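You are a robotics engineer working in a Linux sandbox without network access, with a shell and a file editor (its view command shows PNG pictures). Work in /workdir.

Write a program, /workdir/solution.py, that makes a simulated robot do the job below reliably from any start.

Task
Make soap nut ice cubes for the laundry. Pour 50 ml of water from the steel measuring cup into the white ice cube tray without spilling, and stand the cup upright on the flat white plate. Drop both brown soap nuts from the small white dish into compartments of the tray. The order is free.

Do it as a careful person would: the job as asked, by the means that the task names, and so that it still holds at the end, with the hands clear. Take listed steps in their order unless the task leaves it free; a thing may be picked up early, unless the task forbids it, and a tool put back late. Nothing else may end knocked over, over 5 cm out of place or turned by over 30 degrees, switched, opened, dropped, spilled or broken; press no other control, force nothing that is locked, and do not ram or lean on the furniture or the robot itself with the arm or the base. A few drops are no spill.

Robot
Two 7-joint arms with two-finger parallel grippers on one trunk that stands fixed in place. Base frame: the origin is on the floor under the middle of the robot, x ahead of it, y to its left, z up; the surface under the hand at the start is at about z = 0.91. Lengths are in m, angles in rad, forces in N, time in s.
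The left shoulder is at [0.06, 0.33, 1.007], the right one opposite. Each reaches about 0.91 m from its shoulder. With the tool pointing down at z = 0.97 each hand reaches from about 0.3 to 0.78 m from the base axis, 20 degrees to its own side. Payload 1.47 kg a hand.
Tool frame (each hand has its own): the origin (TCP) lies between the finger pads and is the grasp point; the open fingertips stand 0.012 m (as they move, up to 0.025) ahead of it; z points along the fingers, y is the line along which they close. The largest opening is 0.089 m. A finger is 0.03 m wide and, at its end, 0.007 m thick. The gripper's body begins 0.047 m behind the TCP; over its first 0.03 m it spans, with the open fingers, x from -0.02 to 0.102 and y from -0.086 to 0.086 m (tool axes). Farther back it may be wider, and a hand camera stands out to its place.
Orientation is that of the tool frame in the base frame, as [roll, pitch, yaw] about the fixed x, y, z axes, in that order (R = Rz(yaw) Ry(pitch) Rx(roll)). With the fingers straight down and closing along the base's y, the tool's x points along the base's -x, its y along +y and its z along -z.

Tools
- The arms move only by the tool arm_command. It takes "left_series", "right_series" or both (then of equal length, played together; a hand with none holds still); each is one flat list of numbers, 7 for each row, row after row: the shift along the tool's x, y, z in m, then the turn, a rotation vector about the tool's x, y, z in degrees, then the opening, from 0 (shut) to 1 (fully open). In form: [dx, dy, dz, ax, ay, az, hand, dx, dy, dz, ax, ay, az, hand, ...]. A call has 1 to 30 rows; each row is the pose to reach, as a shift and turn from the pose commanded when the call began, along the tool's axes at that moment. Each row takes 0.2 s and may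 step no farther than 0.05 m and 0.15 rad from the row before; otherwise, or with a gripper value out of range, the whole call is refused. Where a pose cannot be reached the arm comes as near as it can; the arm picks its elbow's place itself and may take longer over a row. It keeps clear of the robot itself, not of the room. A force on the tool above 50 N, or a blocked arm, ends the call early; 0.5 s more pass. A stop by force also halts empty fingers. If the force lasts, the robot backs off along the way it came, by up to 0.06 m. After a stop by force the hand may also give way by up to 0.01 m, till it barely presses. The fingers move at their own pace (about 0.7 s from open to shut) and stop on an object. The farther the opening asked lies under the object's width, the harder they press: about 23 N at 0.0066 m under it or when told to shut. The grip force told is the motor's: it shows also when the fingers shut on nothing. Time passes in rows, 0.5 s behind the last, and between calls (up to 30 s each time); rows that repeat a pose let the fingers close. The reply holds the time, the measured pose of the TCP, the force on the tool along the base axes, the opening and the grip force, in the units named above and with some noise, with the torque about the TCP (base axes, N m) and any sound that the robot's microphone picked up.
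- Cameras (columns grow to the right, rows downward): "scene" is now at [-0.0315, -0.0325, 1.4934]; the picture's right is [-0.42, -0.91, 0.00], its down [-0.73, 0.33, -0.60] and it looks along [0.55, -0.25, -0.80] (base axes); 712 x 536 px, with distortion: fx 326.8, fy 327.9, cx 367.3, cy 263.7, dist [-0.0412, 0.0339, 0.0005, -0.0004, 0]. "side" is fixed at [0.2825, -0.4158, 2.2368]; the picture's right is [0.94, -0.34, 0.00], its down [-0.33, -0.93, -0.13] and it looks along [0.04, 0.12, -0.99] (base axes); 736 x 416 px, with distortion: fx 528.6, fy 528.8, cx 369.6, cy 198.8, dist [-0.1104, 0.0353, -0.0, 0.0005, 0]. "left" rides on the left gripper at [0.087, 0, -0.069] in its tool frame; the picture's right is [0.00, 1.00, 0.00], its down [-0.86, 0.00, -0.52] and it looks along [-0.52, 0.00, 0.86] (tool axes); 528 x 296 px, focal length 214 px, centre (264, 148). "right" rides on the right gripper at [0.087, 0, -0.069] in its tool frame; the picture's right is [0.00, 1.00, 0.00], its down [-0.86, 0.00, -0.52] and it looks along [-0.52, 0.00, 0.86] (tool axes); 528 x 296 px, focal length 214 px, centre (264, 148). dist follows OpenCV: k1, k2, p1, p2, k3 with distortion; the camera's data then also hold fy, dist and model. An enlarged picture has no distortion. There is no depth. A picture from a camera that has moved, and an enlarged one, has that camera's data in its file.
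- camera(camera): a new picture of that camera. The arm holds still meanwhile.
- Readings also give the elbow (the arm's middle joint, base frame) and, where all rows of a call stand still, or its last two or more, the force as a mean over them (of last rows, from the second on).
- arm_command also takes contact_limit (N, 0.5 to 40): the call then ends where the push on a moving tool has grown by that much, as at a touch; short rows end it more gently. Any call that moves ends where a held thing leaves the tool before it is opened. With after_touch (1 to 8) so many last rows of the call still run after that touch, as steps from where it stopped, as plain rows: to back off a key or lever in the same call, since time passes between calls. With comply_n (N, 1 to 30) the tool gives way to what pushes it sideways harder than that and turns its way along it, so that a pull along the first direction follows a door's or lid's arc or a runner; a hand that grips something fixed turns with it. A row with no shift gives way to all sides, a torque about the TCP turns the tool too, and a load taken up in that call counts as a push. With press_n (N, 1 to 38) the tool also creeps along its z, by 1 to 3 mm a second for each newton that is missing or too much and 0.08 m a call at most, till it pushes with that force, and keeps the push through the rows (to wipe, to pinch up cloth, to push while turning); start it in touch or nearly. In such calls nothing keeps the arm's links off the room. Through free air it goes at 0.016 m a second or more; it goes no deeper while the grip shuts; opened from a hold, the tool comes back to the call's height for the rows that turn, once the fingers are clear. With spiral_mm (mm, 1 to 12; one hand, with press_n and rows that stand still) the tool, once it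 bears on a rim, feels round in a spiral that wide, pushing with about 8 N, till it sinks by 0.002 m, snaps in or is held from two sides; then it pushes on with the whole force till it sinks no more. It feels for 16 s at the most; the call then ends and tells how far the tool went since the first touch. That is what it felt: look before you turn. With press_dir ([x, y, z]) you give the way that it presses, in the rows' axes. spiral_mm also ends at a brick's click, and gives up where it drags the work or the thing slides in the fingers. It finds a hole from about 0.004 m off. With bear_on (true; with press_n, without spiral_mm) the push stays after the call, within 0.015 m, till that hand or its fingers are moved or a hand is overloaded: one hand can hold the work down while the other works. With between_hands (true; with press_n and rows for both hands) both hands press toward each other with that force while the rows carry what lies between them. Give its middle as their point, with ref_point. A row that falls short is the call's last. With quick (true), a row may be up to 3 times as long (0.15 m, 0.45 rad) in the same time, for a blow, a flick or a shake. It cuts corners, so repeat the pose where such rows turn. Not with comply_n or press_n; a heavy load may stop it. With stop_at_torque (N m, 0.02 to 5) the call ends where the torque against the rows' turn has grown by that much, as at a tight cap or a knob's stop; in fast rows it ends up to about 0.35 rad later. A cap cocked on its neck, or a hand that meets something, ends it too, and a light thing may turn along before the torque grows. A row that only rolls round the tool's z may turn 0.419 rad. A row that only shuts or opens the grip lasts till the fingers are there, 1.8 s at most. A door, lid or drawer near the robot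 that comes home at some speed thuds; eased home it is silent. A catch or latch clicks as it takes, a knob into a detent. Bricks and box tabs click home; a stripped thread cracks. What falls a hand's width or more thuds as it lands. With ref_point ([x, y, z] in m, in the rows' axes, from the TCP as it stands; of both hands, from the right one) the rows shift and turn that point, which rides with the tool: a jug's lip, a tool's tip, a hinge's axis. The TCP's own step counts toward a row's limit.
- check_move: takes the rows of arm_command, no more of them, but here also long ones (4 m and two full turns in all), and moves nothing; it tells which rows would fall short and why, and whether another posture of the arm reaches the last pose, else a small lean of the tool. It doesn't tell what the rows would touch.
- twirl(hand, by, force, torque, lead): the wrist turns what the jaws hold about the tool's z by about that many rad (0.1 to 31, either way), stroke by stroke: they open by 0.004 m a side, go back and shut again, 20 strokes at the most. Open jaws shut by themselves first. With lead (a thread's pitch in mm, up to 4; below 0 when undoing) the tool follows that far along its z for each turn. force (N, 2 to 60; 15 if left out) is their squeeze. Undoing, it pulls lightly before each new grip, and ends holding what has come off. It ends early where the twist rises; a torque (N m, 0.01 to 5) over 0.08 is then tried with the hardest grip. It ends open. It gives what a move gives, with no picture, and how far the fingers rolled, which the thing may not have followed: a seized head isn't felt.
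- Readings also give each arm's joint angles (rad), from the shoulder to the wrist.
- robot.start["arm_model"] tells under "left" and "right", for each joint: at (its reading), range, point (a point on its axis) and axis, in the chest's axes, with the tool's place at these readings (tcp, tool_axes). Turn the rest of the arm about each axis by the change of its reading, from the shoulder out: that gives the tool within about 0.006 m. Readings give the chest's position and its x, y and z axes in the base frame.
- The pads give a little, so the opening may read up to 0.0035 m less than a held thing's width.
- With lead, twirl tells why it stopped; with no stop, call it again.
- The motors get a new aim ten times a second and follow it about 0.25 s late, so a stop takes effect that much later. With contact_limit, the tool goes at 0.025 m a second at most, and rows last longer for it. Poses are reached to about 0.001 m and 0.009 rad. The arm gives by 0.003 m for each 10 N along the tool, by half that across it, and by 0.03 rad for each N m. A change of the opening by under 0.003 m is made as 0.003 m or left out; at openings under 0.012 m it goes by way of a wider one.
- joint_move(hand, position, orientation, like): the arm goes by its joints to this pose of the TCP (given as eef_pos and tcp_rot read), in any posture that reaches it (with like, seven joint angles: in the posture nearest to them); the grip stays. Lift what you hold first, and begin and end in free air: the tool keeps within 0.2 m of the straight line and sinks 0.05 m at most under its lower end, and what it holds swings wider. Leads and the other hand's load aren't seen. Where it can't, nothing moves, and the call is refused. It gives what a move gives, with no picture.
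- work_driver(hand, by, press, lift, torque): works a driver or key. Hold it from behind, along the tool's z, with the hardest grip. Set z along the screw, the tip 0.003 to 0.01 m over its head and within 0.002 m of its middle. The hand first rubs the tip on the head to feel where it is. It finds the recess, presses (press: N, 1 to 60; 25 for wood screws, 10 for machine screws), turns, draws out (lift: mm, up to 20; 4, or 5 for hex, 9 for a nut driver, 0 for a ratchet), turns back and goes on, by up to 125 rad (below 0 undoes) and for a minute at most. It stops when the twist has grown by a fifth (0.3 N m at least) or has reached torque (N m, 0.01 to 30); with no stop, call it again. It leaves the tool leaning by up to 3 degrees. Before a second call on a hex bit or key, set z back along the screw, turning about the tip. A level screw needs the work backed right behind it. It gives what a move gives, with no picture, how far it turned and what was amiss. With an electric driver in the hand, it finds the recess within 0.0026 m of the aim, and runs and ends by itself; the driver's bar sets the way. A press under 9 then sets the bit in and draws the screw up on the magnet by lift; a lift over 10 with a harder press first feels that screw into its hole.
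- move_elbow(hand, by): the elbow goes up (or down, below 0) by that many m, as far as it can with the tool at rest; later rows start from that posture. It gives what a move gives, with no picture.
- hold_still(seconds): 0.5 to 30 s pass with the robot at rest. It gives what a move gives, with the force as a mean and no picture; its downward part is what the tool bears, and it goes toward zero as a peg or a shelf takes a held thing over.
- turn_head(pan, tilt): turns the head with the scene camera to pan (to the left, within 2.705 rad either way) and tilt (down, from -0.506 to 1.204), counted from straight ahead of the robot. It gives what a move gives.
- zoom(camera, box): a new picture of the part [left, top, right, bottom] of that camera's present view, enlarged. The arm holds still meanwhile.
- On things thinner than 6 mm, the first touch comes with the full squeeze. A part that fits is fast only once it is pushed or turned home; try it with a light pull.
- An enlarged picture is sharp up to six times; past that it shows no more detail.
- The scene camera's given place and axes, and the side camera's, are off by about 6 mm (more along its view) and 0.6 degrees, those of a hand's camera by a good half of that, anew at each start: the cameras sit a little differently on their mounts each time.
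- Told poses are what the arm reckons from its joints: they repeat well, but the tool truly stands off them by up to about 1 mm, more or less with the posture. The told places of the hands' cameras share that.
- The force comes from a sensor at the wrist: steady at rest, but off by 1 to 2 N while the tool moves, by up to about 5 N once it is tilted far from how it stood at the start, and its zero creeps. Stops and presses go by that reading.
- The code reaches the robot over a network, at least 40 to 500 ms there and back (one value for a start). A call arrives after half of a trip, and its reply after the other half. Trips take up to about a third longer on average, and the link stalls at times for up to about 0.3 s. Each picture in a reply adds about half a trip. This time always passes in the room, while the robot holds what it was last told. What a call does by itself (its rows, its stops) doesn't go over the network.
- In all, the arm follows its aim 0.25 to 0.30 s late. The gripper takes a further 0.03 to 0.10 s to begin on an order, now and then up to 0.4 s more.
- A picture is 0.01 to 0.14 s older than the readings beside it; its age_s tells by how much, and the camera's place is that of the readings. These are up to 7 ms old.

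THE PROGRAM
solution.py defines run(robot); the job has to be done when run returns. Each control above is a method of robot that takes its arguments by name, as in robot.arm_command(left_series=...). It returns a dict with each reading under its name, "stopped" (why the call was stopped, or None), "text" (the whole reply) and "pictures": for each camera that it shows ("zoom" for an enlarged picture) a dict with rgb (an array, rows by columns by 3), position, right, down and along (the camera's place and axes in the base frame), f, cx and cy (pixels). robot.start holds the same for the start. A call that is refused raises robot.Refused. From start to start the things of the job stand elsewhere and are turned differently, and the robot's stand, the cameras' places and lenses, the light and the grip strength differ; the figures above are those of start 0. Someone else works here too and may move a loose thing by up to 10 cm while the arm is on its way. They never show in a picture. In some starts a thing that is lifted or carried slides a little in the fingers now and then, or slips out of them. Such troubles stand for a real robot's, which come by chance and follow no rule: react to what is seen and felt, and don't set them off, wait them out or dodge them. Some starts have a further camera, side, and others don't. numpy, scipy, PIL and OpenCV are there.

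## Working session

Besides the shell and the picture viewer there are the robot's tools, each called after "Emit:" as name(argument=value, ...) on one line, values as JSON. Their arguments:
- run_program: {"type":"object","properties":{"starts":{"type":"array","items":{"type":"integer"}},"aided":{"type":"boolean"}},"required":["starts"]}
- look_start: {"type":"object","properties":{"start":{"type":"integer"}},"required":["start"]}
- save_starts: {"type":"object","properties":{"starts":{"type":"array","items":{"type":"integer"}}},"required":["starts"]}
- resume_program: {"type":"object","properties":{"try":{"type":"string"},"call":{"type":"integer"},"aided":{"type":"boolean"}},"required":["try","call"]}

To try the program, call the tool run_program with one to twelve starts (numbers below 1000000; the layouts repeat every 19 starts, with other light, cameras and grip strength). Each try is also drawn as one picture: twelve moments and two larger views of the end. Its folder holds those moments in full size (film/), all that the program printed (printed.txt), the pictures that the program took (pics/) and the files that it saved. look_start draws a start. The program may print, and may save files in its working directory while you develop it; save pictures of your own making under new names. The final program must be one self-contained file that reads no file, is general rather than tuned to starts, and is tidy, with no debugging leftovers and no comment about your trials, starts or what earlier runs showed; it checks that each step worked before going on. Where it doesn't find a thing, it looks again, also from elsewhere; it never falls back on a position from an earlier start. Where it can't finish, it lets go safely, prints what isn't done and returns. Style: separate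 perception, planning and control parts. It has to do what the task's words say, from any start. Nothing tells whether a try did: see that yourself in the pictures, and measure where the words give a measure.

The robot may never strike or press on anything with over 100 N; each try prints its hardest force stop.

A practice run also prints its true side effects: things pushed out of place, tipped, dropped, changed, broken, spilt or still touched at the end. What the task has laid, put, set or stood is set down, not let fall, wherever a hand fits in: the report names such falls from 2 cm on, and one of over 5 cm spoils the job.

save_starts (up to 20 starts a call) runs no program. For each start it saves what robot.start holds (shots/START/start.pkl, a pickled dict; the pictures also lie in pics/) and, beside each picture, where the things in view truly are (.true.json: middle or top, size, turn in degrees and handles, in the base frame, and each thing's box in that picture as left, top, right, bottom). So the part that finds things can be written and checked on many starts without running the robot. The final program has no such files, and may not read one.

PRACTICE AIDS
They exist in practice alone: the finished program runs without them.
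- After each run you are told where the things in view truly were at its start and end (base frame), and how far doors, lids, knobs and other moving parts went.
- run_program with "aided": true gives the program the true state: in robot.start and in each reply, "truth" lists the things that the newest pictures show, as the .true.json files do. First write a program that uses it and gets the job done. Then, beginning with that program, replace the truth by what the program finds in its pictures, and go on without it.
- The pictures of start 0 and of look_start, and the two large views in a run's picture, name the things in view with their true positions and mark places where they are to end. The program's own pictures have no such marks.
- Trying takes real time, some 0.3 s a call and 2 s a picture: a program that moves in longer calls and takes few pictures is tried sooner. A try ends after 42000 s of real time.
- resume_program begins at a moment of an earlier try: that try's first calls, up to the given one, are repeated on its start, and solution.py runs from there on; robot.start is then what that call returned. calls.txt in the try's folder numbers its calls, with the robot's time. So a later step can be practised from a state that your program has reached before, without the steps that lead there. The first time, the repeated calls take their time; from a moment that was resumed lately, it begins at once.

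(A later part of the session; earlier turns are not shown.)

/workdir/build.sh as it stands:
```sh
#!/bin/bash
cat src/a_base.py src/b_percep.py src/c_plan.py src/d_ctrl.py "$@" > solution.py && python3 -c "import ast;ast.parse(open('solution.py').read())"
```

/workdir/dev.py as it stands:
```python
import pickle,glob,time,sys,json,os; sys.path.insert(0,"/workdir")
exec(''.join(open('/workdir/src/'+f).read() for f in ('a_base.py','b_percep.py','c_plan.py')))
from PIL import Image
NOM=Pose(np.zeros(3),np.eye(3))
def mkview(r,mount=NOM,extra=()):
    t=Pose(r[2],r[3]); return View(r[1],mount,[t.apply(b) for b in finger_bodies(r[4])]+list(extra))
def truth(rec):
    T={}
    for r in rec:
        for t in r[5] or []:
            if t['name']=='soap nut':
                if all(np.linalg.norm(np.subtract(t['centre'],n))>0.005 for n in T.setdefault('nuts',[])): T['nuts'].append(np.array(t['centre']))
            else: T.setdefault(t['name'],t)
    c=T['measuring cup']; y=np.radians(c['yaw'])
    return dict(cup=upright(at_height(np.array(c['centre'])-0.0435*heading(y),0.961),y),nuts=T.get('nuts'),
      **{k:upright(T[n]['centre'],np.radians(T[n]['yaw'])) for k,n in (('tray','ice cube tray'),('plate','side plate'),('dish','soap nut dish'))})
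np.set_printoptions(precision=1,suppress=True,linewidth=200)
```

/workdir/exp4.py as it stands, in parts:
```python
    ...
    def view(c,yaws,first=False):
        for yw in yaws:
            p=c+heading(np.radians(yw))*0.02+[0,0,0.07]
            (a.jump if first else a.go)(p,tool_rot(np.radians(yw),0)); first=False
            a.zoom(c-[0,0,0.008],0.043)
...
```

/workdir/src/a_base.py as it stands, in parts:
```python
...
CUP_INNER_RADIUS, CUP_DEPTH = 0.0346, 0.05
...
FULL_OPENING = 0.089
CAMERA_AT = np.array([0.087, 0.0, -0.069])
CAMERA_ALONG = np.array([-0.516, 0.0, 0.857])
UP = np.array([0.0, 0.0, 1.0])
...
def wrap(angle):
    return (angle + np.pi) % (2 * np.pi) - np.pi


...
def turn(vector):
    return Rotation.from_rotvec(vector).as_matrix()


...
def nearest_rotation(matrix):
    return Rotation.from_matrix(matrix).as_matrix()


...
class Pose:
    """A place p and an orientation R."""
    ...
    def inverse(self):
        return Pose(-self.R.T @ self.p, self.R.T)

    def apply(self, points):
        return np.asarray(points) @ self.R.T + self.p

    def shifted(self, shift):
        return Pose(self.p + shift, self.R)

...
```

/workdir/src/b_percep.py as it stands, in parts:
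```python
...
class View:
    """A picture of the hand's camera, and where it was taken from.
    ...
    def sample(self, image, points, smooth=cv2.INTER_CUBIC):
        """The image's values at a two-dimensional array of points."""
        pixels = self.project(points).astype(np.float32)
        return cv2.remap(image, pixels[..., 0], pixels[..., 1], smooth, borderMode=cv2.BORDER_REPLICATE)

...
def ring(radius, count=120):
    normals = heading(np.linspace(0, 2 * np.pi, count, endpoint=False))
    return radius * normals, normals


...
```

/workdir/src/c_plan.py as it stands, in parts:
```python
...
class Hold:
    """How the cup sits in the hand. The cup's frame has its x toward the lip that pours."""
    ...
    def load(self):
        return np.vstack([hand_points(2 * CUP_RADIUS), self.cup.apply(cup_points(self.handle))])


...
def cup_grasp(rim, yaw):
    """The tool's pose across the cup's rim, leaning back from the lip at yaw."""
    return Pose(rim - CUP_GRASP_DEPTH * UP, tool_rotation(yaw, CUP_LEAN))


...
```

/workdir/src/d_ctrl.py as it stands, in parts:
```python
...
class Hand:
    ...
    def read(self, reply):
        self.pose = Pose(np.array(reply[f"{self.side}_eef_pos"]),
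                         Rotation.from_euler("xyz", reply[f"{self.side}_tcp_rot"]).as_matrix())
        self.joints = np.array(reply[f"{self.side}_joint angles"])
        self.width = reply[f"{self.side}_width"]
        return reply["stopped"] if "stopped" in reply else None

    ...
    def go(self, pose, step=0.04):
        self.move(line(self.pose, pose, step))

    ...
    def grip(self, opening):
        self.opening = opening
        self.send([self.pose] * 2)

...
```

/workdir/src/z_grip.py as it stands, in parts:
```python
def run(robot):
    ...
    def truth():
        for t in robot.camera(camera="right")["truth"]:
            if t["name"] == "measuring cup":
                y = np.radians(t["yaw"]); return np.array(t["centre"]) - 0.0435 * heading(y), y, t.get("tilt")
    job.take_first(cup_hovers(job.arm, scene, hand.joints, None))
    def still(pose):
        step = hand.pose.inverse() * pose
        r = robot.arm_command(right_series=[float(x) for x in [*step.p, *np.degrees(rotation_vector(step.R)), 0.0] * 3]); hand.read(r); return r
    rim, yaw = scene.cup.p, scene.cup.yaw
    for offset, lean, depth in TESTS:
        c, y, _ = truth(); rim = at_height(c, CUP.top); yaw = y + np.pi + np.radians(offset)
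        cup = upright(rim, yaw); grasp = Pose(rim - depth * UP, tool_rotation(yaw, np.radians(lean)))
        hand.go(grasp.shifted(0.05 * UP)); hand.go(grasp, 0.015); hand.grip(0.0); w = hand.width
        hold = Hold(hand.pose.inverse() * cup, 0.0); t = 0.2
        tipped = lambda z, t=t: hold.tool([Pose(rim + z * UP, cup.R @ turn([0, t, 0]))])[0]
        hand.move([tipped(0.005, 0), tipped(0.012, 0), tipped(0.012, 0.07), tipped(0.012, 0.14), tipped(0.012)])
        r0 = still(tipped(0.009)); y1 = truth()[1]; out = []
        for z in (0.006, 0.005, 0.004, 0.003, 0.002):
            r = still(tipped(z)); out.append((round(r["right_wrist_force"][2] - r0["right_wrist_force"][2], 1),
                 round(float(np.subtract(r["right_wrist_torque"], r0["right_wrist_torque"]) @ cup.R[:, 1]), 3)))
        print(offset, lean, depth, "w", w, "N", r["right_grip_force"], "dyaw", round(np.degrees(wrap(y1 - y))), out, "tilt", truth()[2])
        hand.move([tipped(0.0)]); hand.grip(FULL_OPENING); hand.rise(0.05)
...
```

View /workdir/v/a.png

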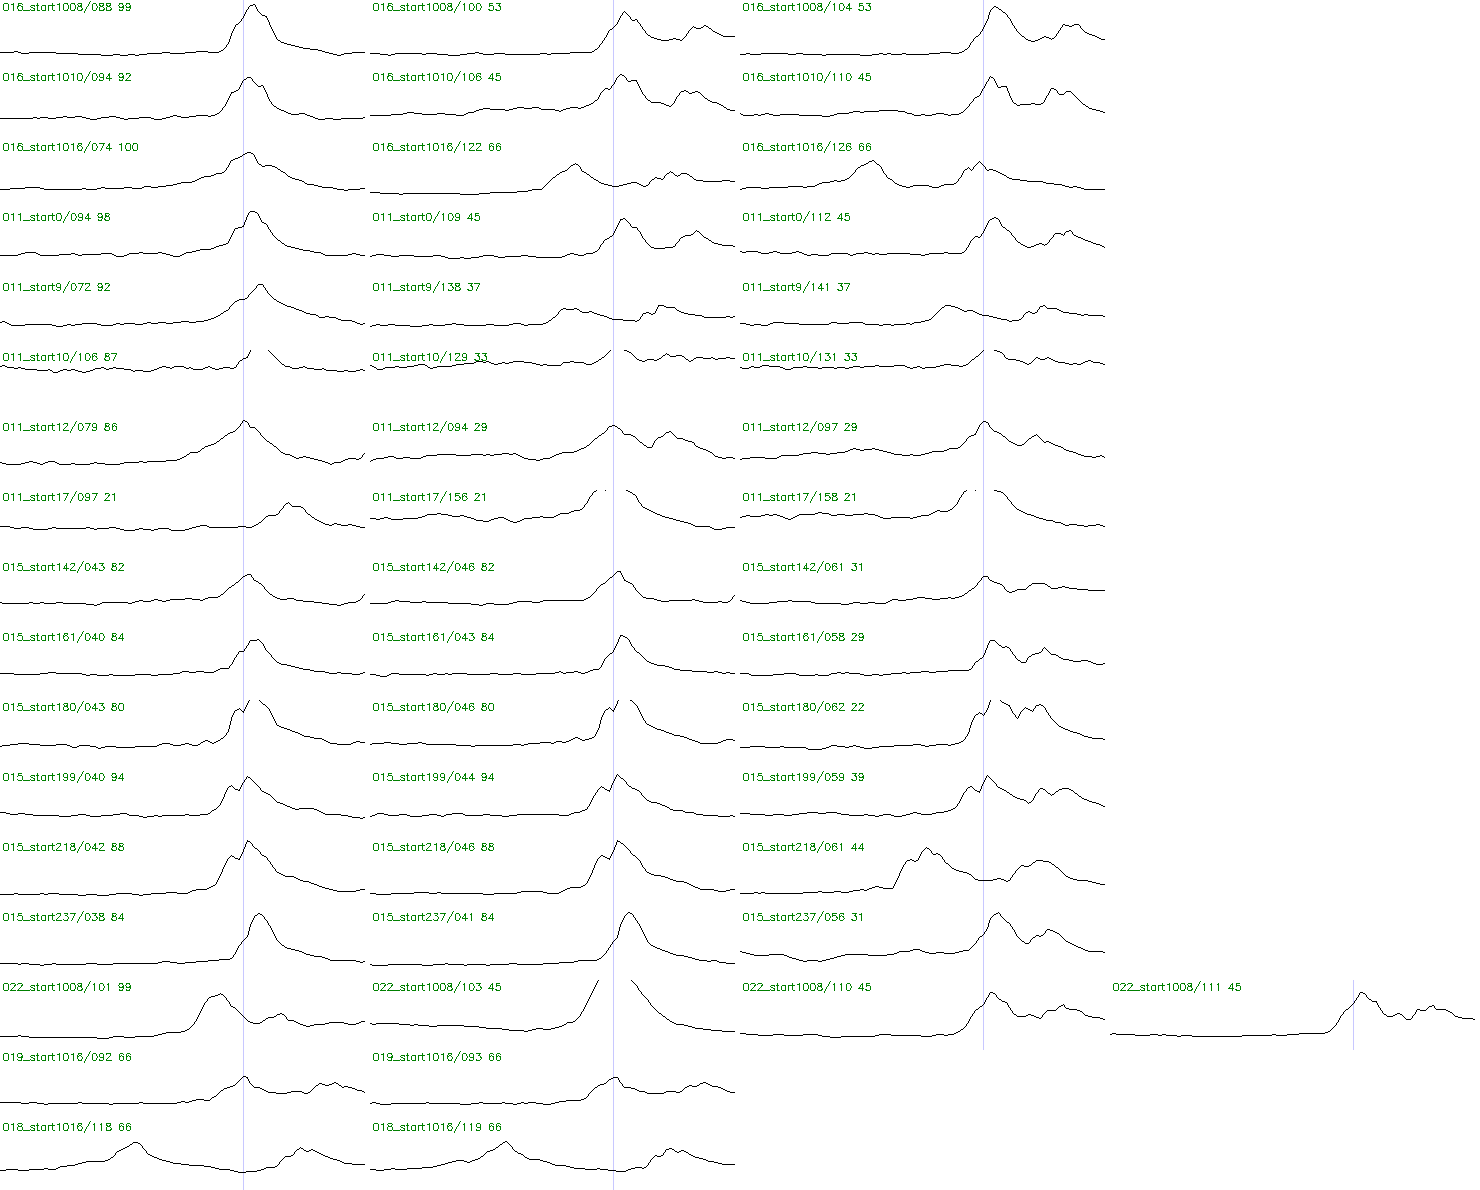

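```bash
cd /workdir && cat > /tmp/h3.py <<'E'
exec(open('/workdir/dev.py').read())
H=pickle.load(open('held.pkl','rb'))
CAM=Pose(CAMERA_AT,nearest_rotation(np.column_stack([[0,1,0],np.cross(CAMERA_ALONG,[0,1,0]),CAMERA_ALONG])))
ANG=np.radians(np.arange(-16,3.01,.125))
def peak(view,cup,water,K,R=0.0345):
    arc=ring(R,360)[0][110:251]-CUP_DEPTH*UP
    pts=np.array([cup.apply(arc@turn([0,a,0]).T) for a in ANG])
    surf=min(cup.apply([0,0,-CUP_DEPTH+water*1e-6/(np.pi*CUP_INNER_RADIUS**2)])[2],cup.apply([CUP_INNER_RADIUS,0,0])[2])
    pts=pts+UP*(np.maximum(surf-pts[...,2],0)*K)[...,None]
    s=view.shade; k=max(view.focal/388,.8)
    fine=np.abs(cv2.GaussianBlur(s,(0,0),.7*k)-cv2.GaussianBlur(s,(0,0),1.8*k)); fine=fine/(fine+0.02)
    p=ndimage.gaussian_filter1d(view.sample(fine,pts,cv2.INTER_LINEAR).mean(1),3); p=p-np.percentile(p,25)
    i=np.flatnonzero((p==ndimage.maximum_filter1d(p,11))&(p>.55*p.max()))[0]
    return round(np.degrees(ANG[i]),1)
m=H['runs/016_start1016/pics/074_zoom.png'][1]
for K in (.2,.25,.3):
    out=[]
    for f in sorted(glob.glob('runs/021_start1016/pics/*right.png'))[1:]:
        j=json.load(open(f[:-4]+'.json')); j['rgb']=np.array(Image.open(f).convert('RGB')); v=View(j,m)
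        out.append(peak(v,v.told*CAM.inverse()*cup_grasp(np.zeros(3),0.).inverse(),100,K))
    print(K,'021',np.array(out),'true 0 -3.6 -3.7 -7.3 -7.3 -6.7 -7.3')
    for d,L in (('022_start1008',((101,99),(103,45),(110,45))),('016_start1008',((88,99),(100,53))),('016_start1010',((94,92),(106,45))),('015_start180',((46,80),(62,22)))):
        print('  ',d,np.array([peak(View(*H[f'runs/{d}/pics/{n:03d}_zoom.png'][:2]),H[f'runs/{d}/pics/{n:03d}_zoom.png'][2],w,K) for n,w in L]),end='')
    print()
E
python3 /tmp/h3.py
```

```text
0.2 021 [-1.1 -4.6 -5.1 -7.8 -7.6 -8.  -7.8] true 0 -3.6 -3.7 -7.3 -7.3 -6.7 -7.3
   022_start1008 [0.8 0.  0.2]   016_start1008 [0.9 0.4]   016_start1010 [0.9 0.2]   015_start180 [-0.8 -1.2]
0.25 021 [-1.9 -5.5 -5.8 -8.4 -8.4 -8.8 -8.4] true 0 -3.6 -3.7 -7.3 -7.3 -6.7 -7.3
   022_start1008 [ 0.1  0.  -0.1]   016_start1008 [0.1 0. ]   016_start1010 [0.1 0. ]   015_start180 [-1.4 -1.4]
0.3 021 [-2.6 -6.2 -6.5 -9.1 -9.2 -9.6 -9.1] true 0 -3.6 -3.7 -7.3 -7.3 -6.7 -7.3
   022_start1008 [-0.6  0.  -0.4]   016_start1008 [-0.5 -0.4]   016_start1010 [-0.6 -0.4]   015_start180 [-2.  -1.6]
```

```bash
cd /workdir; python3 - <<'E'
s=open('src/z_grip.py').read()
i=s.index("        hold = Hold(hand.pose"); 
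s=s[:i]+'''        y1 = truth()[1]; print(offset, "w", w, "dyaw", round(np.degrees(wrap(y1 - y))))
        hand.grip(FULL_OPENING)
TESTS = [(-o, 30, .014) for o in (0, 3, 9, 13, 16, 19, 22.5, 25.7, 28, 30, 33, 36, 40, 45)]
'''
s=s.replace("hand.go(grasp.shifted(0.05 * UP)); hand.go(grasp, 0.015); hand.grip(0.0); w = hand.width\n        y1","hand.go(grasp.shifted(0.03 * UP)); hand.go(grasp, 0.015); hand.grip(0.0); w = hand.width\n        y1")
open('src/z_grip2.py','w').write(s)
E
./build.sh src/z_grip2.py
```

```text
(no output)
```

Emit:
run_program(starts=[1016], aided=true)

```text
start 1016: the program ran to its end; ended at 105 s after 100 calls; force stops 0; side effects: none; picture: runs/023_start1016/film.png
truly, at the start (base frame, m): measuring cup middle [0.342, -0.262, 0.936], turned -148.0 degrees; ice cube tray middle [0.375, 0.001, 0.926], turned 99.0 degrees; side plate middle [0.605, -0.235, 0.92], turned -90.0 degrees; soap nut middle [0.523, -0.058, 0.923], turned -99.0 degrees; soap nut middle [0.568, -0.075, 0.924], turned 156.0 degrees; whipping disc middle [0.547, 0.057, 0.942], turned to -0.0 degrees (shut 0.0, open 360.0); soap nut dish middle [0.536, -0.054, 0.925], turned -89.0 degrees; blender foot middle [0.624, 0.057, 0.941], turned -90.0 degrees; kitchen scale tare button middle [0.55, -0.479, 0.929], slid to -0.0 (shut 0.0, open 0.002)
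truly, at the end (base frame, m): measuring cup middle [0.343, -0.257, 0.936], turned -147.0 degrees; ice cube tray middle [0.375, 0.001, 0.926], turned 99.0 degrees; side plate middle [0.605, -0.235, 0.92], turned -90.0 degrees; soap nut middle [0.523, -0.058, 0.923], turned -99.0 degrees; soap nut middle [0.568, -0.075, 0.924], turned 156.0 degrees; soap nut dish middle [0.536, -0.054, 0.925], turned -89.0 degrees; kitchen scale tare button middle [0.55, -0.479, 0.929], slid to -0.0 (shut 0.0, open 0.002); kitchen scale middle [0.64, -0.43, 0.919], turned -94.0 degrees; whipping disc middle [0.547, 0.057, 0.942], turned to -0.0 degrees (shut 0.0, open 360.0); blender foot middle [0.624, 0.057, 0.941], turned -90.0 degrees; measuring jug middle [0.795, -0.21, 0.982], turned 110.0 degrees; jar cupboard door middle [0.315, -0.236, 0.51], turned to 0.0 degrees (shut 0.0, open 108.0); glass bowl middle [0.685, 0.3, 0.97], turned -90.0 degrees
truly, parts that move: whipping disc turns from 0 (shut) to 360 (open) degrees: -0 at the start, -0 to -0 on the way, -0 at the end; kitchen scale tare button slides from 0 (shut) to 2 (open) mm: -0 at the start, -0 to -0 on the way, -0 at the end; jar cupboard door turns from 0 (shut) to 108 (open) degrees: 0 at the start, 0 to 0 on the way, 0 at the end
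0 w 0.0773 dyaw 0
-3 w 0.0781 dyaw 0
-9 w 0.0792 dyaw 0
-13 w 0.0792 dyaw 1
-16 w 0.0792 dyaw 0
-19 w 0.0787 dyaw 0
-22.5 w 0.0781 dyaw 0
-25.7 w 0.0776 dyaw 0
-28 w 0.0781 dyaw 0
-30 w 0.0784 dyaw 0
-33 w 0.0787 dyaw 0
-36 w 0.0792 dyaw 0
-40 w 0.0792 dyaw 0
-45 w 0.0787 dyaw 0
```

```bash
cd /workdir && cat build.sh && wc -l src/* && cat src/a_base.py
```

```text
#!/bin/bash
cat src/a_base.py src/b_percep.py src/c_plan.py src/d_ctrl.py "$@" > solution.py && python3 -c "import ast;ast.parse(open('solution.py').read())"
  106 src/a_base.py
  408 src/b_percep.py
  468 src/c_plan.py
  575 src/d_ctrl.py
   75 src/z_exp.py
   35 src/z_grip.py
   21 src/z_grip2.py
   45 src/z_log.py
   73 src/z_res.py
 1806 total
"""Soap nut ice cubes: two nuts and 50 ml of water into the tray, the cup onto the plate.

Three parts: perception (pictures of the right hand's camera), planning (a model of
the arm and of the room) and control (the steps of the job, each of them checked).
Lengths are in m, angles in rad and volumes in ml, all in the robot's base frame.
"""
from dataclasses import dataclass, replace
from itertools import combinations, product

import cv2
import numpy as np
from scipy import ndimage, optimize
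from scipy.spatial.transform import Rotation

# The things of the job.
COUNTER_Z = 0.91
CUP_RADIUS, CUP_HEIGHT = 0.0397, 0.0517
CUP_INNER_RADIUS, CUP_DEPTH = 0.0346, 0.05
HANDLE_REACH, HANDLE_WIDTH = 0.126, 0.019
TRAY_SIZE, TRAY_TOP = np.array([0.27, 0.105]), COUNTER_Z + 0.032
CELL_PITCH, CELL_SIZE = np.array([0.035, 0.0445]), np.array([0.028, 0.0375])
PLATE_RADIUS, PLATE_TOP, PLATE_FLOOR = 0.099, COUNTER_Z + 0.02, COUNTER_Z + 0.006
DISH_RADIUS, DISH_TOP, DISH_FLOOR = 0.073, COUNTER_Z + 0.03, COUNTER_Z + 0.005
NUT_RADIUS, NUT_COUNT = 0.009, 2
WATER_WANTED = 50.0
WORK_AREA = (0.2, -0.75), (0.8, 0.2)      # corners of the part of the counter that the right hand reaches

# The hand and its camera (tool axes).
FULL_OPENING = 0.089
CAMERA_AT = np.array([0.087, 0.0, -0.069])
CAMERA_ALONG = np.array([-0.516, 0.0, 0.857])

UP = np.array([0.0, 0.0, 1.0])


class Failure(Exception):
    """A step could not be done."""


def heading(angle):
    """Level unit vector(s) at this angle from the base's x."""
    angle = np.asarray(angle, float)
    return np.stack([np.cos(angle), np.sin(angle), 0 * angle], -1)


def bearing(vector):
    return float(np.arctan2(vector[1], vector[0]))


def wrap(angle):
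    return (angle + np.pi) % (2 * np.pi) - np.pi


def unit(vectors):
    return vectors / np.linalg.norm(vectors, axis=-1, keepdims=True)


def turn(vector):
    return Rotation.from_rotvec(vector).as_matrix()


def rotation_vector(matrix):
    return Rotation.from_matrix(matrix).as_rotvec()


def nearest_rotation(matrix):
    return Rotation.from_matrix(matrix).as_matrix()


def at_height(point, z):
    return np.array([point[0], point[1], z])


def level_distance(a, b):
    return np.linalg.norm(np.asarray(a)[..., :2] - np.asarray(b)[..., :2], axis=-1)


@dataclass(frozen=True)
class Pose:
    """A place p and an orientation R."""
    p: np.ndarray
    R: np.ndarray

    def __mul__(self, other):
        return Pose(self.p + self.R @ other.p, self.R @ other.R)

    def inverse(self):
        return Pose(-self.R.T @ self.p, self.R.T)

    def apply(self, points):
        return np.asarray(points) @ self.R.T + self.p

    def shifted(self, shift):
        return Pose(self.p + shift, self.R)

    def angle_to(self, other):
        return np.linalg.norm(rotation_vector(self.R.T @ other.R))

    @property
    def yaw(self):
        return bearing(self.R[:, 0])


def upright(point, yaw=0.0):
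    """The pose of a thing that stands level, with its x along yaw."""
    return Pose(np.asarray(point, float), turn(UP * yaw))
```

```bash
cd /workdir && cat src/b_percep.py
```

```text
# ------------------------------------------------------------------------------------------
# Perception
# ------------------------------------------------------------------------------------------

NUT_GRID = 0.001


class View:
    """A picture of the hand's camera, and where it was taken from.

    mount is the camera's true pose in the frame that the robot tells; each group of
    points in blockers (base frame) is a convex body that hides what lies behind it."""

    def __init__(self, picture, mount, blockers=()):
        self.rgb = picture["rgb"].astype(np.float32)
        self.focal, self.centre = picture["f"], np.array([picture["cx"], picture["cy"]]) - 0.5
        axes = np.column_stack([picture["right"], picture["down"], picture["along"]])
        self.told = Pose(np.array(picture["position"]), nearest_rotation(axes))
        self.camera = self.told * mount
        grey = self.rgb.mean(2)
        self.shade = np.log(grey + 0.1 * np.percentile(grey, 95) + 1)
        self.free = np.zeros(grey.shape, np.uint8)
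        self.free[2:-2, 2:-2] = 1
        for body in blockers:
            cv2.fillConvexPoly(self.free, cv2.convexHull(self.project(body).round().astype(np.int32)), 0)

    def project(self, points):
        local = self.camera.inverse().apply(points)
        return self.centre + self.focal * local[..., :2] / np.maximum(local[..., 2:], 1e-3)

    def sample(self, image, points, smooth=cv2.INTER_CUBIC):
        """The image's values at a two-dimensional array of points."""
        pixels = self.project(points).astype(np.float32)
        return cv2.remap(image, pixels[..., 0], pixels[..., 1], smooth, borderMode=cv2.BORDER_REPLICATE)

    def sees(self, points):
        return self.sample(self.free, points, cv2.INTER_NEAREST) > 0


def meet_plane(eye, through, z):
    """Where the rays from eye through these points reach the height z."""
    return eye + (through - eye) * ((z - eye[2]) / (through[..., 2:] - eye[2]))


def grid(low, high, z, step):
    """Level grid of points; its rows go along x and its columns along y."""
    x, y = np.meshgrid(np.arange(low[0], high[0], step), np.arange(low[1], high[1], step), indexing="ij")
    return np.stack([x, y, np.full_like(x, z)], -1)


def around(point, reach):
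    return point[:2] - reach, point[:2] + reach


def grid_around(point, reach, z, step):
    return grid(*around(point, reach), z, step)


def small_pose(numbers):
    return Pose(np.asarray(numbers[:3]), turn(numbers[3:]))


def counter_matches(first, second):
    """Pairs of points at which two views put the same patch of the counter's grain."""
    half, slack, points = 14, 14, grid(*WORK_AREA, COUNTER_Z, 0.0015)
    grains, usable = [], True
    for view in (first, second):
        shade = view.sample(view.shade, points)
        grains.append(cv2.GaussianBlur(shade, (0, 0), 1.0) - cv2.GaussianBlur(shade, (0, 0), 5.0))
        red, green, _ = np.moveaxis(cv2.GaussianBlur(view.sample(view.rgb, points), (0, 0), 2.0), -1, 0)
        usable = usable & view.sees(points) & (red > 1.2 * green)
    usable = ndimage.minimum_filter(usable, 2 * half + 5)
    pairs, edge = [], half + slack
    for i in range(edge, points.shape[0] - edge, 10):
        for j in range(edge, points.shape[1] - edge, 10):
            if not usable[i, j]:
                continue
            score = cv2.matchTemplate(grains[1][i - edge:i + edge + 1, j - edge:j + edge + 1],
                                      grains[0][i - half:i + half + 1, j - half:j + half + 1],
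                                      cv2.TM_CCOEFF_NORMED)
            a, b = np.unravel_index(score.argmax(), score.shape)
            if score[a, b] > 0.5 and 0 < min(a, b) and max(a, b) < 2 * slack:
                shift = [a + peak_offset(score[a - 1:a + 2, b]), b + peak_offset(score[a, b - 1:b + 2])]
                pairs.append([points[i, j], points[i, j] + np.r_[np.subtract(shift, slack) * 0.0015, 0]])
    return np.reshape(pairs, (-1, 2, 3))


def peak_offset(three):
    return 0.5 * (three[0] - three[2]) / min(three[0] - 2 * three[1] + three[2], -1e-9)


def calibrate(views):
    """Find the camera's mount by which the views agree on the counter; the views take it on.

    Returns the mount and the number of patches that it brings together."""
    numbers, agreeing = np.zeros(6), 0
    for tolerance in (0.003, 0.0007):
        sights = []
        for first, second in combinations(views, 2):
            pairs = counter_matches(first, second)
            sights.append([(view.told, view.camera.inverse().apply(pairs[:, k]))
                           for k, view in enumerate((first, second))])

        def gaps(numbers):
            def place(told, local):
                camera = told * small_pose(numbers)
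                return meet_plane(camera.p, camera.apply(local), COUNTER_Z)[:, :2]
            return np.vstack([place(*a) - place(*b) for a, b in sights])

        def misfit(numbers):
            return np.r_[gaps(numbers).ravel(), numbers * np.repeat([0.05, 0.03], 3)]

        numbers = optimize.least_squares(misfit, numbers, loss="cauchy", f_scale=tolerance).x
        agreeing = int((np.linalg.norm(gaps(numbers), axis=1) < 0.0012).sum())
        for view in views:
            view.camera = view.told * small_pose(numbers)
    return small_pose(numbers), agreeing


def find_wall(views):
    """The y at which the dark counter ends at the light wall on the right, or None."""
    points = grid((0.33, -0.9), (0.6, -0.42), COUNTER_Z, 0.002)
    rise, seen = 0.0, 0.0
    for view in views:
        sees = ndimage.minimum_filter(view.sees(points), 9)
        slope = ndimage.gaussian_filter1d(view.sample(view.shade, points), 1.5, axis=1, order=1)
        rise, seen = rise + (np.tanh(-slope / 0.06) * sees).sum(0), seen + sees.sum(0)
    score = rise / np.maximum(seen, points.shape[0])
    peaks = np.flatnonzero((score == ndimage.maximum_filter1d(score, 9)) & (score > 0.5))
    return float(points[0, peaks[-1], 1]) if len(peaks) else None


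@dataclass(frozen=True)
class Outline:
    """The edges of a thing's top, in its own frame: points, and normals from light to dark.

    Of a shiny thing's edge, either side may be the lighter."""
    name: str
    top: float
    points: np.ndarray
    normals: np.ndarray
    yaws: tuple = (0.0,)
    shiny: bool = False


def ring(radius, count=120):
    normals = heading(np.linspace(0, 2 * np.pi, count, endpoint=False))
    return radius * normals, normals


def frame(middle, size, corner, spacing):
    """Points and outward normals along the sides of a rectangle, without its corners."""
    points, normals = [], []
    for across, along in ((0, 1), (1, 0)):
        half = size[along] / 2 - corner
        for side, offset in product((-1, 1), np.linspace(-half, half, int(2 * half / spacing) + 1)):
            normals.append(side * np.eye(3)[across])
            points.append(middle + normals[-1] * size[across] / 2 + np.eye(3)[along] * offset)
    return np.array(points), np.array(normals)


CELLS = np.array([[(i - 3) * CELL_PITCH[0], (j - 0.5) * CELL_PITCH[1], 0.0]
                  for i in range(7) for j in range(2)])


def tray_edges():
    border = frame(np.zeros(3), TRAY_SIZE, 0.012, 0.003)
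    cells = [frame(cell, CELL_SIZE, 0.005, 0.008) for cell in CELLS]
    return (np.vstack([border[0]] + [points for points, _ in cells]),
            np.vstack([border[1]] + [-normals for _, normals in cells]))


TRAY = Outline("tray", TRAY_TOP, *tray_edges(), yaws=tuple(np.radians(np.arange(0, 180, 2))))
PLATE = Outline("plate", PLATE_TOP, *ring(PLATE_RADIUS))
DISH = Outline("dish", DISH_TOP, *ring(DISH_RADIUS))
CUP = Outline("cup", COUNTER_Z + CUP_HEIGHT, *ring(CUP_RADIUS), shiny=True)


def edge_field(views, points, either_way, faint=0.03):
    """Sum over the views of the direction from light to dark (complex), and how many see each point.

    With either_way the angles are doubled, so that opposite directions count alike."""
    field, seen = 0.0, 0.0
    for view in views:
        shade = view.sample(view.shade, points)
        fall = -(ndimage.gaussian_filter(shade, 1.0, order=(1, 0))
                 + 1j * ndimage.gaussian_filter(shade, 1.0, order=(0, 1)))
        direction = fall / np.hypot(np.abs(fall), faint)
        sees = ndimage.minimum_filter(view.sees(points), 5)
        field, seen = field + sees * (direction ** 2 if either_way else direction), seen + sees
    return field, seen


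def search(outline, views, area, rise=0.0, step=0.002):
    """The pose within area at which the views show the outline best, and a score up to 1.

    rise is the height over the counter of what the thing stands on."""
    size = int(np.linalg.norm(outline.points, axis=1).max() / step) + 2
    points = grid(np.subtract(area[0], size * step), np.add(area[1], size * step), outline.top + rise, step)
    field, seen = edge_field(views, points, outline.shiny)
    layers = np.dstack([field.real, field.imag]).astype(np.float32)
    best = (None, 0.0)
    for yaw in outline.yaws:
        R = turn(UP * yaw)
        i, j = (np.round(outline.points @ R.T / step).astype(int) + size).T[:2]
        normals = ((outline.normals @ R.T) @ [1, 1j, 0]) ** (2 if outline.shiny else 1)
        template = np.zeros((2 * size + 1, 2 * size + 1, 3), np.float32)
        np.add.at(template, (i, j), np.column_stack([normals.real, normals.imag, np.ones(len(i))]))
        count = cv2.matchTemplate(seen.astype(np.float32), template[..., 2], cv2.TM_CCORR)
        least = 0.4 * len(i) * min(len(views), 3)
        score = cv2.matchTemplate(layers, template[..., :2], cv2.TM_CCORR) / np.maximum(count, least)
        a, b = np.unravel_index(score.argmax(), score.shape)
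        if score[a, b] > best[1]:
            best = upright(points[a + size, b + size], yaw), float(score[a, b])
    return best


def fit(outline, view, pose, reach):
    """Shift and turn pose till the outline lies on the view's edges, looking this far for them."""
    pixel = np.linalg.norm(pose.p - view.camera.p) / view.focal
    step, width = pixel / 3, 0.8 * pixel
    offsets = np.arange(-reach - 3 * width, reach + 3 * width, step)
    lanes = pose.apply(outline.points[:, None] + outline.normals[:, None] * offsets[:, None])
    fall = -ndimage.gaussian_filter1d(view.sample(view.shade, lanes), width / step, axis=1, order=1)
    peak = np.where(np.abs(offsets) <= reach, fall, -np.inf).argmax(1)
    seen = view.sees(lanes)[:, np.abs(offsets) <= 0.002].all(1)
    found = lanes[np.arange(len(lanes)), peak][seen]
    if seen.mean() < 0.2:
        return pose

    def moved(numbers):
        return pose * upright([*numbers[:2], 0.0], numbers[2] if len(outline.yaws) > 1 else 0.0)

    def misfit(numbers):
        return ((moved(numbers).inverse().apply(found) - outline.points[seen]) * outline.normals[seen]).sum(1)

    return moved(optimize.least_squares(misfit, np.zeros(3), loss="cauchy", f_scale=width / 2).x)


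def find_white(outline, views, last=None):
    """The pose of the tray, the dish or the plate, or None. last is where it was seen before."""
    pose, score = search(outline, views, WORK_AREA if last is None else around(last.p, 0.12))
    if last is not None:
        unmoved, unmoved_score = search(replace(outline, yaws=(last.yaw,)), views, around(last.p, 0.006))
        if unmoved_score > score - 0.05:
            pose, score = unmoved, unmoved_score
    if score < 0.6:
        return None
    if len(views) == 1:
        for reach in (0.004, 0.002):
            pose = fit(outline, views[0], pose, reach)
    return pose


def find_cup(views, area):
    """Roughly where the rim of an upright cup is, on the counter or on something flat, or None."""
    best, best_score = None, 0.35
    for floor in (COUNTER_Z, PLATE_FLOOR, PLATE_TOP, TRAY_TOP):
        pose, score = search(CUP, views, area, floor - COUNTER_Z)
        score -= 2 * (floor - COUNTER_Z)
        if score > best_score:
            best, best_score = pose.p, score
    return best


def rim_scores(view, rims, blur):
    """How clearly an enlarged picture shows an upright cup's rim at each of rims, from 0 to about 1.

    The rim has two circles of edges, its outline and the step inside it, with none next to them."""
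    fall = (ndimage.gaussian_filter(view.shade, 0.8, order=(0, 1))
            + 1j * ndimage.gaussian_filter(view.shade, 0.8, order=(1, 0)))
    field = view.free * (fall / np.hypot(np.abs(fall), 0.02)) ** 2
    layers = cv2.GaussianBlur(np.dstack([field.real, field.imag]).astype(np.float32), (0, 0), blur)
    middle, circle = rims.mean(0), ring(1.0, 90)[0]
    outline = view.project(middle + CUP_RADIUS * circle) @ [1, 1j]
    normals = -np.exp(2j * np.angle(np.roll(outline, -1) - np.roll(outline, 1)))
    scores = 0.0
    for radius, depth, weight in ((0.04, 0.0, 1.0), (0.0412, 0.0, -0.7),
                                  (0.0377, 0.0029, 1.0), (0.0365, 0.0029, -0.7)):
        edge = radius * circle - depth * UP
        through = meet_plane(view.camera.p, middle + edge, middle[2])
        shown = (depth == 0) | (level_distance(through, middle) < CUP_RADIUS - 0.0007)
        values = view.sample(layers, rims[:, None] + edge[shown], cv2.INTER_LINEAR)
        scores += weight * (values[..., 0] @ normals.real[shown] + values[..., 1] @ normals.imag[shown])
    return scores / len(circle)


def lattice(*spans):
    """All combinations of the values from low to high, for each (low, high, step) of spans."""
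    return np.array(list(product(*(np.arange(low, high + step / 2, step) for low, high, step in spans))))


def measure_rim(view, rough):
    """The middle of the rim of a standing cup in an enlarged picture, or None."""
    rim, ray = rough, rough - view.camera.p
    axes = np.array([[1, 0, 0], [0, 1, 0], 1.5 * ray / ray[2]])
    for reach, step, blur in ((0.007, 0.0005, 1.5), (0.001, 0.0001, 1.0)):
        rims = rim + lattice(*[(-reach, reach, step)] * 2, (-reach, reach, 2 * step)) @ axes
        scores = rim_scores(view, rims, blur)
        rim = rims[scores.argmax()]
    return rim if scores.max() > 0.6 else None


def slide_in_fingers(view, expected):
    """How far the upright cup in the fingers is from the pose expected, in its axes, or None.

    The water's edge looks like a rim that has slid far down, so a long slide needs a higher score."""
    slides = lattice((-0.009, 0.009, 0.0004), (-0.0016, 0.0016, 0.0004), (-0.04, 0.006, 0.001))
    scores = rim_scores(view, expected.apply(slides), 1.0) + 4 * np.minimum(slides[:, 2], 0)
    return slides[scores.argmax()] * [1, 0, 1] if scores.max() > 0.3 else None


def find_handle(views, rim):
    """The direction of the handle of the cup with this rim, and its lead over any other direction."""
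    points = grid_around(rim, HANDLE_REACH + 0.01, rim[2], 0.001)
    field, seen = edge_field(views, points, either_way=True, faint=0.012)
    yaws = np.radians(np.arange(360))
    middle = rim + heading(yaws)[:, None] * np.arange(0.046, HANDLE_REACH - 0.012, 0.001)[:, None]
    sides = []
    for side in (-1, 1):
        edge = middle + heading(yaws + side * np.pi / 2)[:, None] * HANDLE_WIDTH / 2
        i, j, _ = np.moveaxis(np.round((edge - points[0, 0]) / 0.001).astype(int), -1, 0)
        agreement = (field[i, j] * -np.exp(-2j * yaws)[:, None]).real
        sides.append(agreement.sum(1) / np.maximum(seen[i, j].sum(1), 0.6 * i.shape[1]))
    score = np.min(sides, axis=0)
    best = yaws[score.argmax()]
    return float(wrap(best)), float(score.max() - score[np.abs(wrap(yaws - best)) > 0.4].max())


def water_in(view, rim):
    """The ml in an upright cup, from the line on its far wall below which the wall looks blue.

    That line lies 0.8 mm under the surface. Returns None if no such line stands out."""
    depths = np.arange(0.008, CUP_DEPTH + 0.003, 0.0001)
    around = bearing(rim - view.camera.p) + np.linspace(-1.2, 1.2, 120)
    wall = rim + heading(around) * 0.036 - depths[:, None, None] * UP
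    red, green, blue = np.moveaxis(view.sample(view.rgb, wall).clip(0, 255) + 10, -1, 0)
    step = ndimage.gaussian_filter1d(np.log((green + blue) / (2 * red)), 5, axis=0, order=1,
                                     mode="nearest").mean(1)
    line_at = step.argmax()
    elsewhere = step[np.abs(depths - depths[line_at]) > 0.002].max()
    if step[line_at] < 1.4 * elsewhere:
        return None
    return 1e6 * np.pi * CUP_INNER_RADIUS ** 2 * (CUP_DEPTH - depths[line_at] + 0.0008)


def nuts_on_white(view, points, inside):
    """The middles of the nuts in a grid of points, of which inside marks those over a white thing."""
    usable = inside & view.sees(points)
    if not usable.any():
        return []
    red, _, blue = np.moveaxis(view.sample(view.rgb, points), -1, 0)
    red, blue = red / np.percentile(red[usable], 70), blue / np.percentile(blue[usable], 70)
    brown = usable & (blue < 0.62 * red)
    mask = ndimage.binary_fill_holes(brown | (usable & (blue < 0.22)))
    labels, count = ndimage.label(ndimage.binary_opening(mask, iterations=2))
    nuts = []
    for part in (labels == k for k in range(1, count + 1)):
        spot = points[part]
        middle, area = spot.mean(0), len(spot) * NUT_GRID ** 2
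        if brown[part].mean() < 0.25 or not 0.8e-4 < area < 9e-4:
            continue
        if area < 4.8e-4:
            nuts.append(middle)
        else:   # two nuts that touch
            side = (spot - middle) @ np.linalg.svd(spot - middle, full_matrices=False)[2][0] > 0
            nuts += [spot[side].mean(0), spot[~side].mean(0)]
    return nuts


def nuts_in_round(view, thing, radius, floor):
    """The nuts in the dish or on the plate."""
    points = grid_around(thing.p, radius, floor + NUT_RADIUS, NUT_GRID)
    return nuts_on_white(view, points, level_distance(meet_plane(view.camera.p, points, thing.p[2]), thing.p)
                         < radius - 0.005)


def nuts_at_tray(view, tray):
    """The middles of the cells that hold a nut, one for each nut, and the nuts that lie on top."""
    points = grid_around(tray.p, TRAY_SIZE[0] / 2, COUNTER_Z + 0.003 + NUT_RADIUS, NUT_GRID)
    on_top = tray.inverse().apply(meet_plane(view.camera.p, points, TRAY_TOP))
    cells, filled, loose = tray.apply(CELLS), [], []
    for nut in nuts_on_white(view, points, (np.abs(on_top[..., :2]) < TRAY_SIZE / 2 - 0.003).all(-1)):
        cell = cells[level_distance(cells, nut).argmin()]
        if (np.abs((nut - cell) @ tray.R)[:2] < CELL_SIZE / 2 - 0.001).all():
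            filled.append(cell)
        else:
            loose.append(meet_plane(view.camera.p, nut, TRAY_TOP + NUT_RADIUS))
    return filled, loose


def new_spot(earlier, later, bare):
    """Where a thing of a nut's size has turned up on the counter between like pictures, or None.

    bare tells of points whether the counter is free there."""
    points = grid(*WORK_AREA, COUNTER_Z + NUT_RADIUS, 0.002)
    change, seen = 0.0, 0.0
    for first, second in zip(earlier, later):
        sees = ndimage.minimum_filter(first.sees(points) & second.sees(points), 5)
        before, after = (np.log(view.sample(view.rgb, points).clip(0, 255) + 12) for view in (first, second))
        difference = cv2.GaussianBlur(after - before, (0, 0), 0.8)
        difference -= np.median(difference[sees], axis=0)
        change, seen = change + sees * np.minimum(np.abs(difference).mean(-1), 0.3), seen + sees
    change = change / np.maximum(seen, 2)
    score = (cv2.GaussianBlur(change, (0, 0), 3.0) - 1.5 * cv2.GaussianBlur(change, (0, 0), 9.0)) * bare(points)
    return points[np.unravel_index(score.argmax(), score.shape)] if score.max() > 0.03 else None
```

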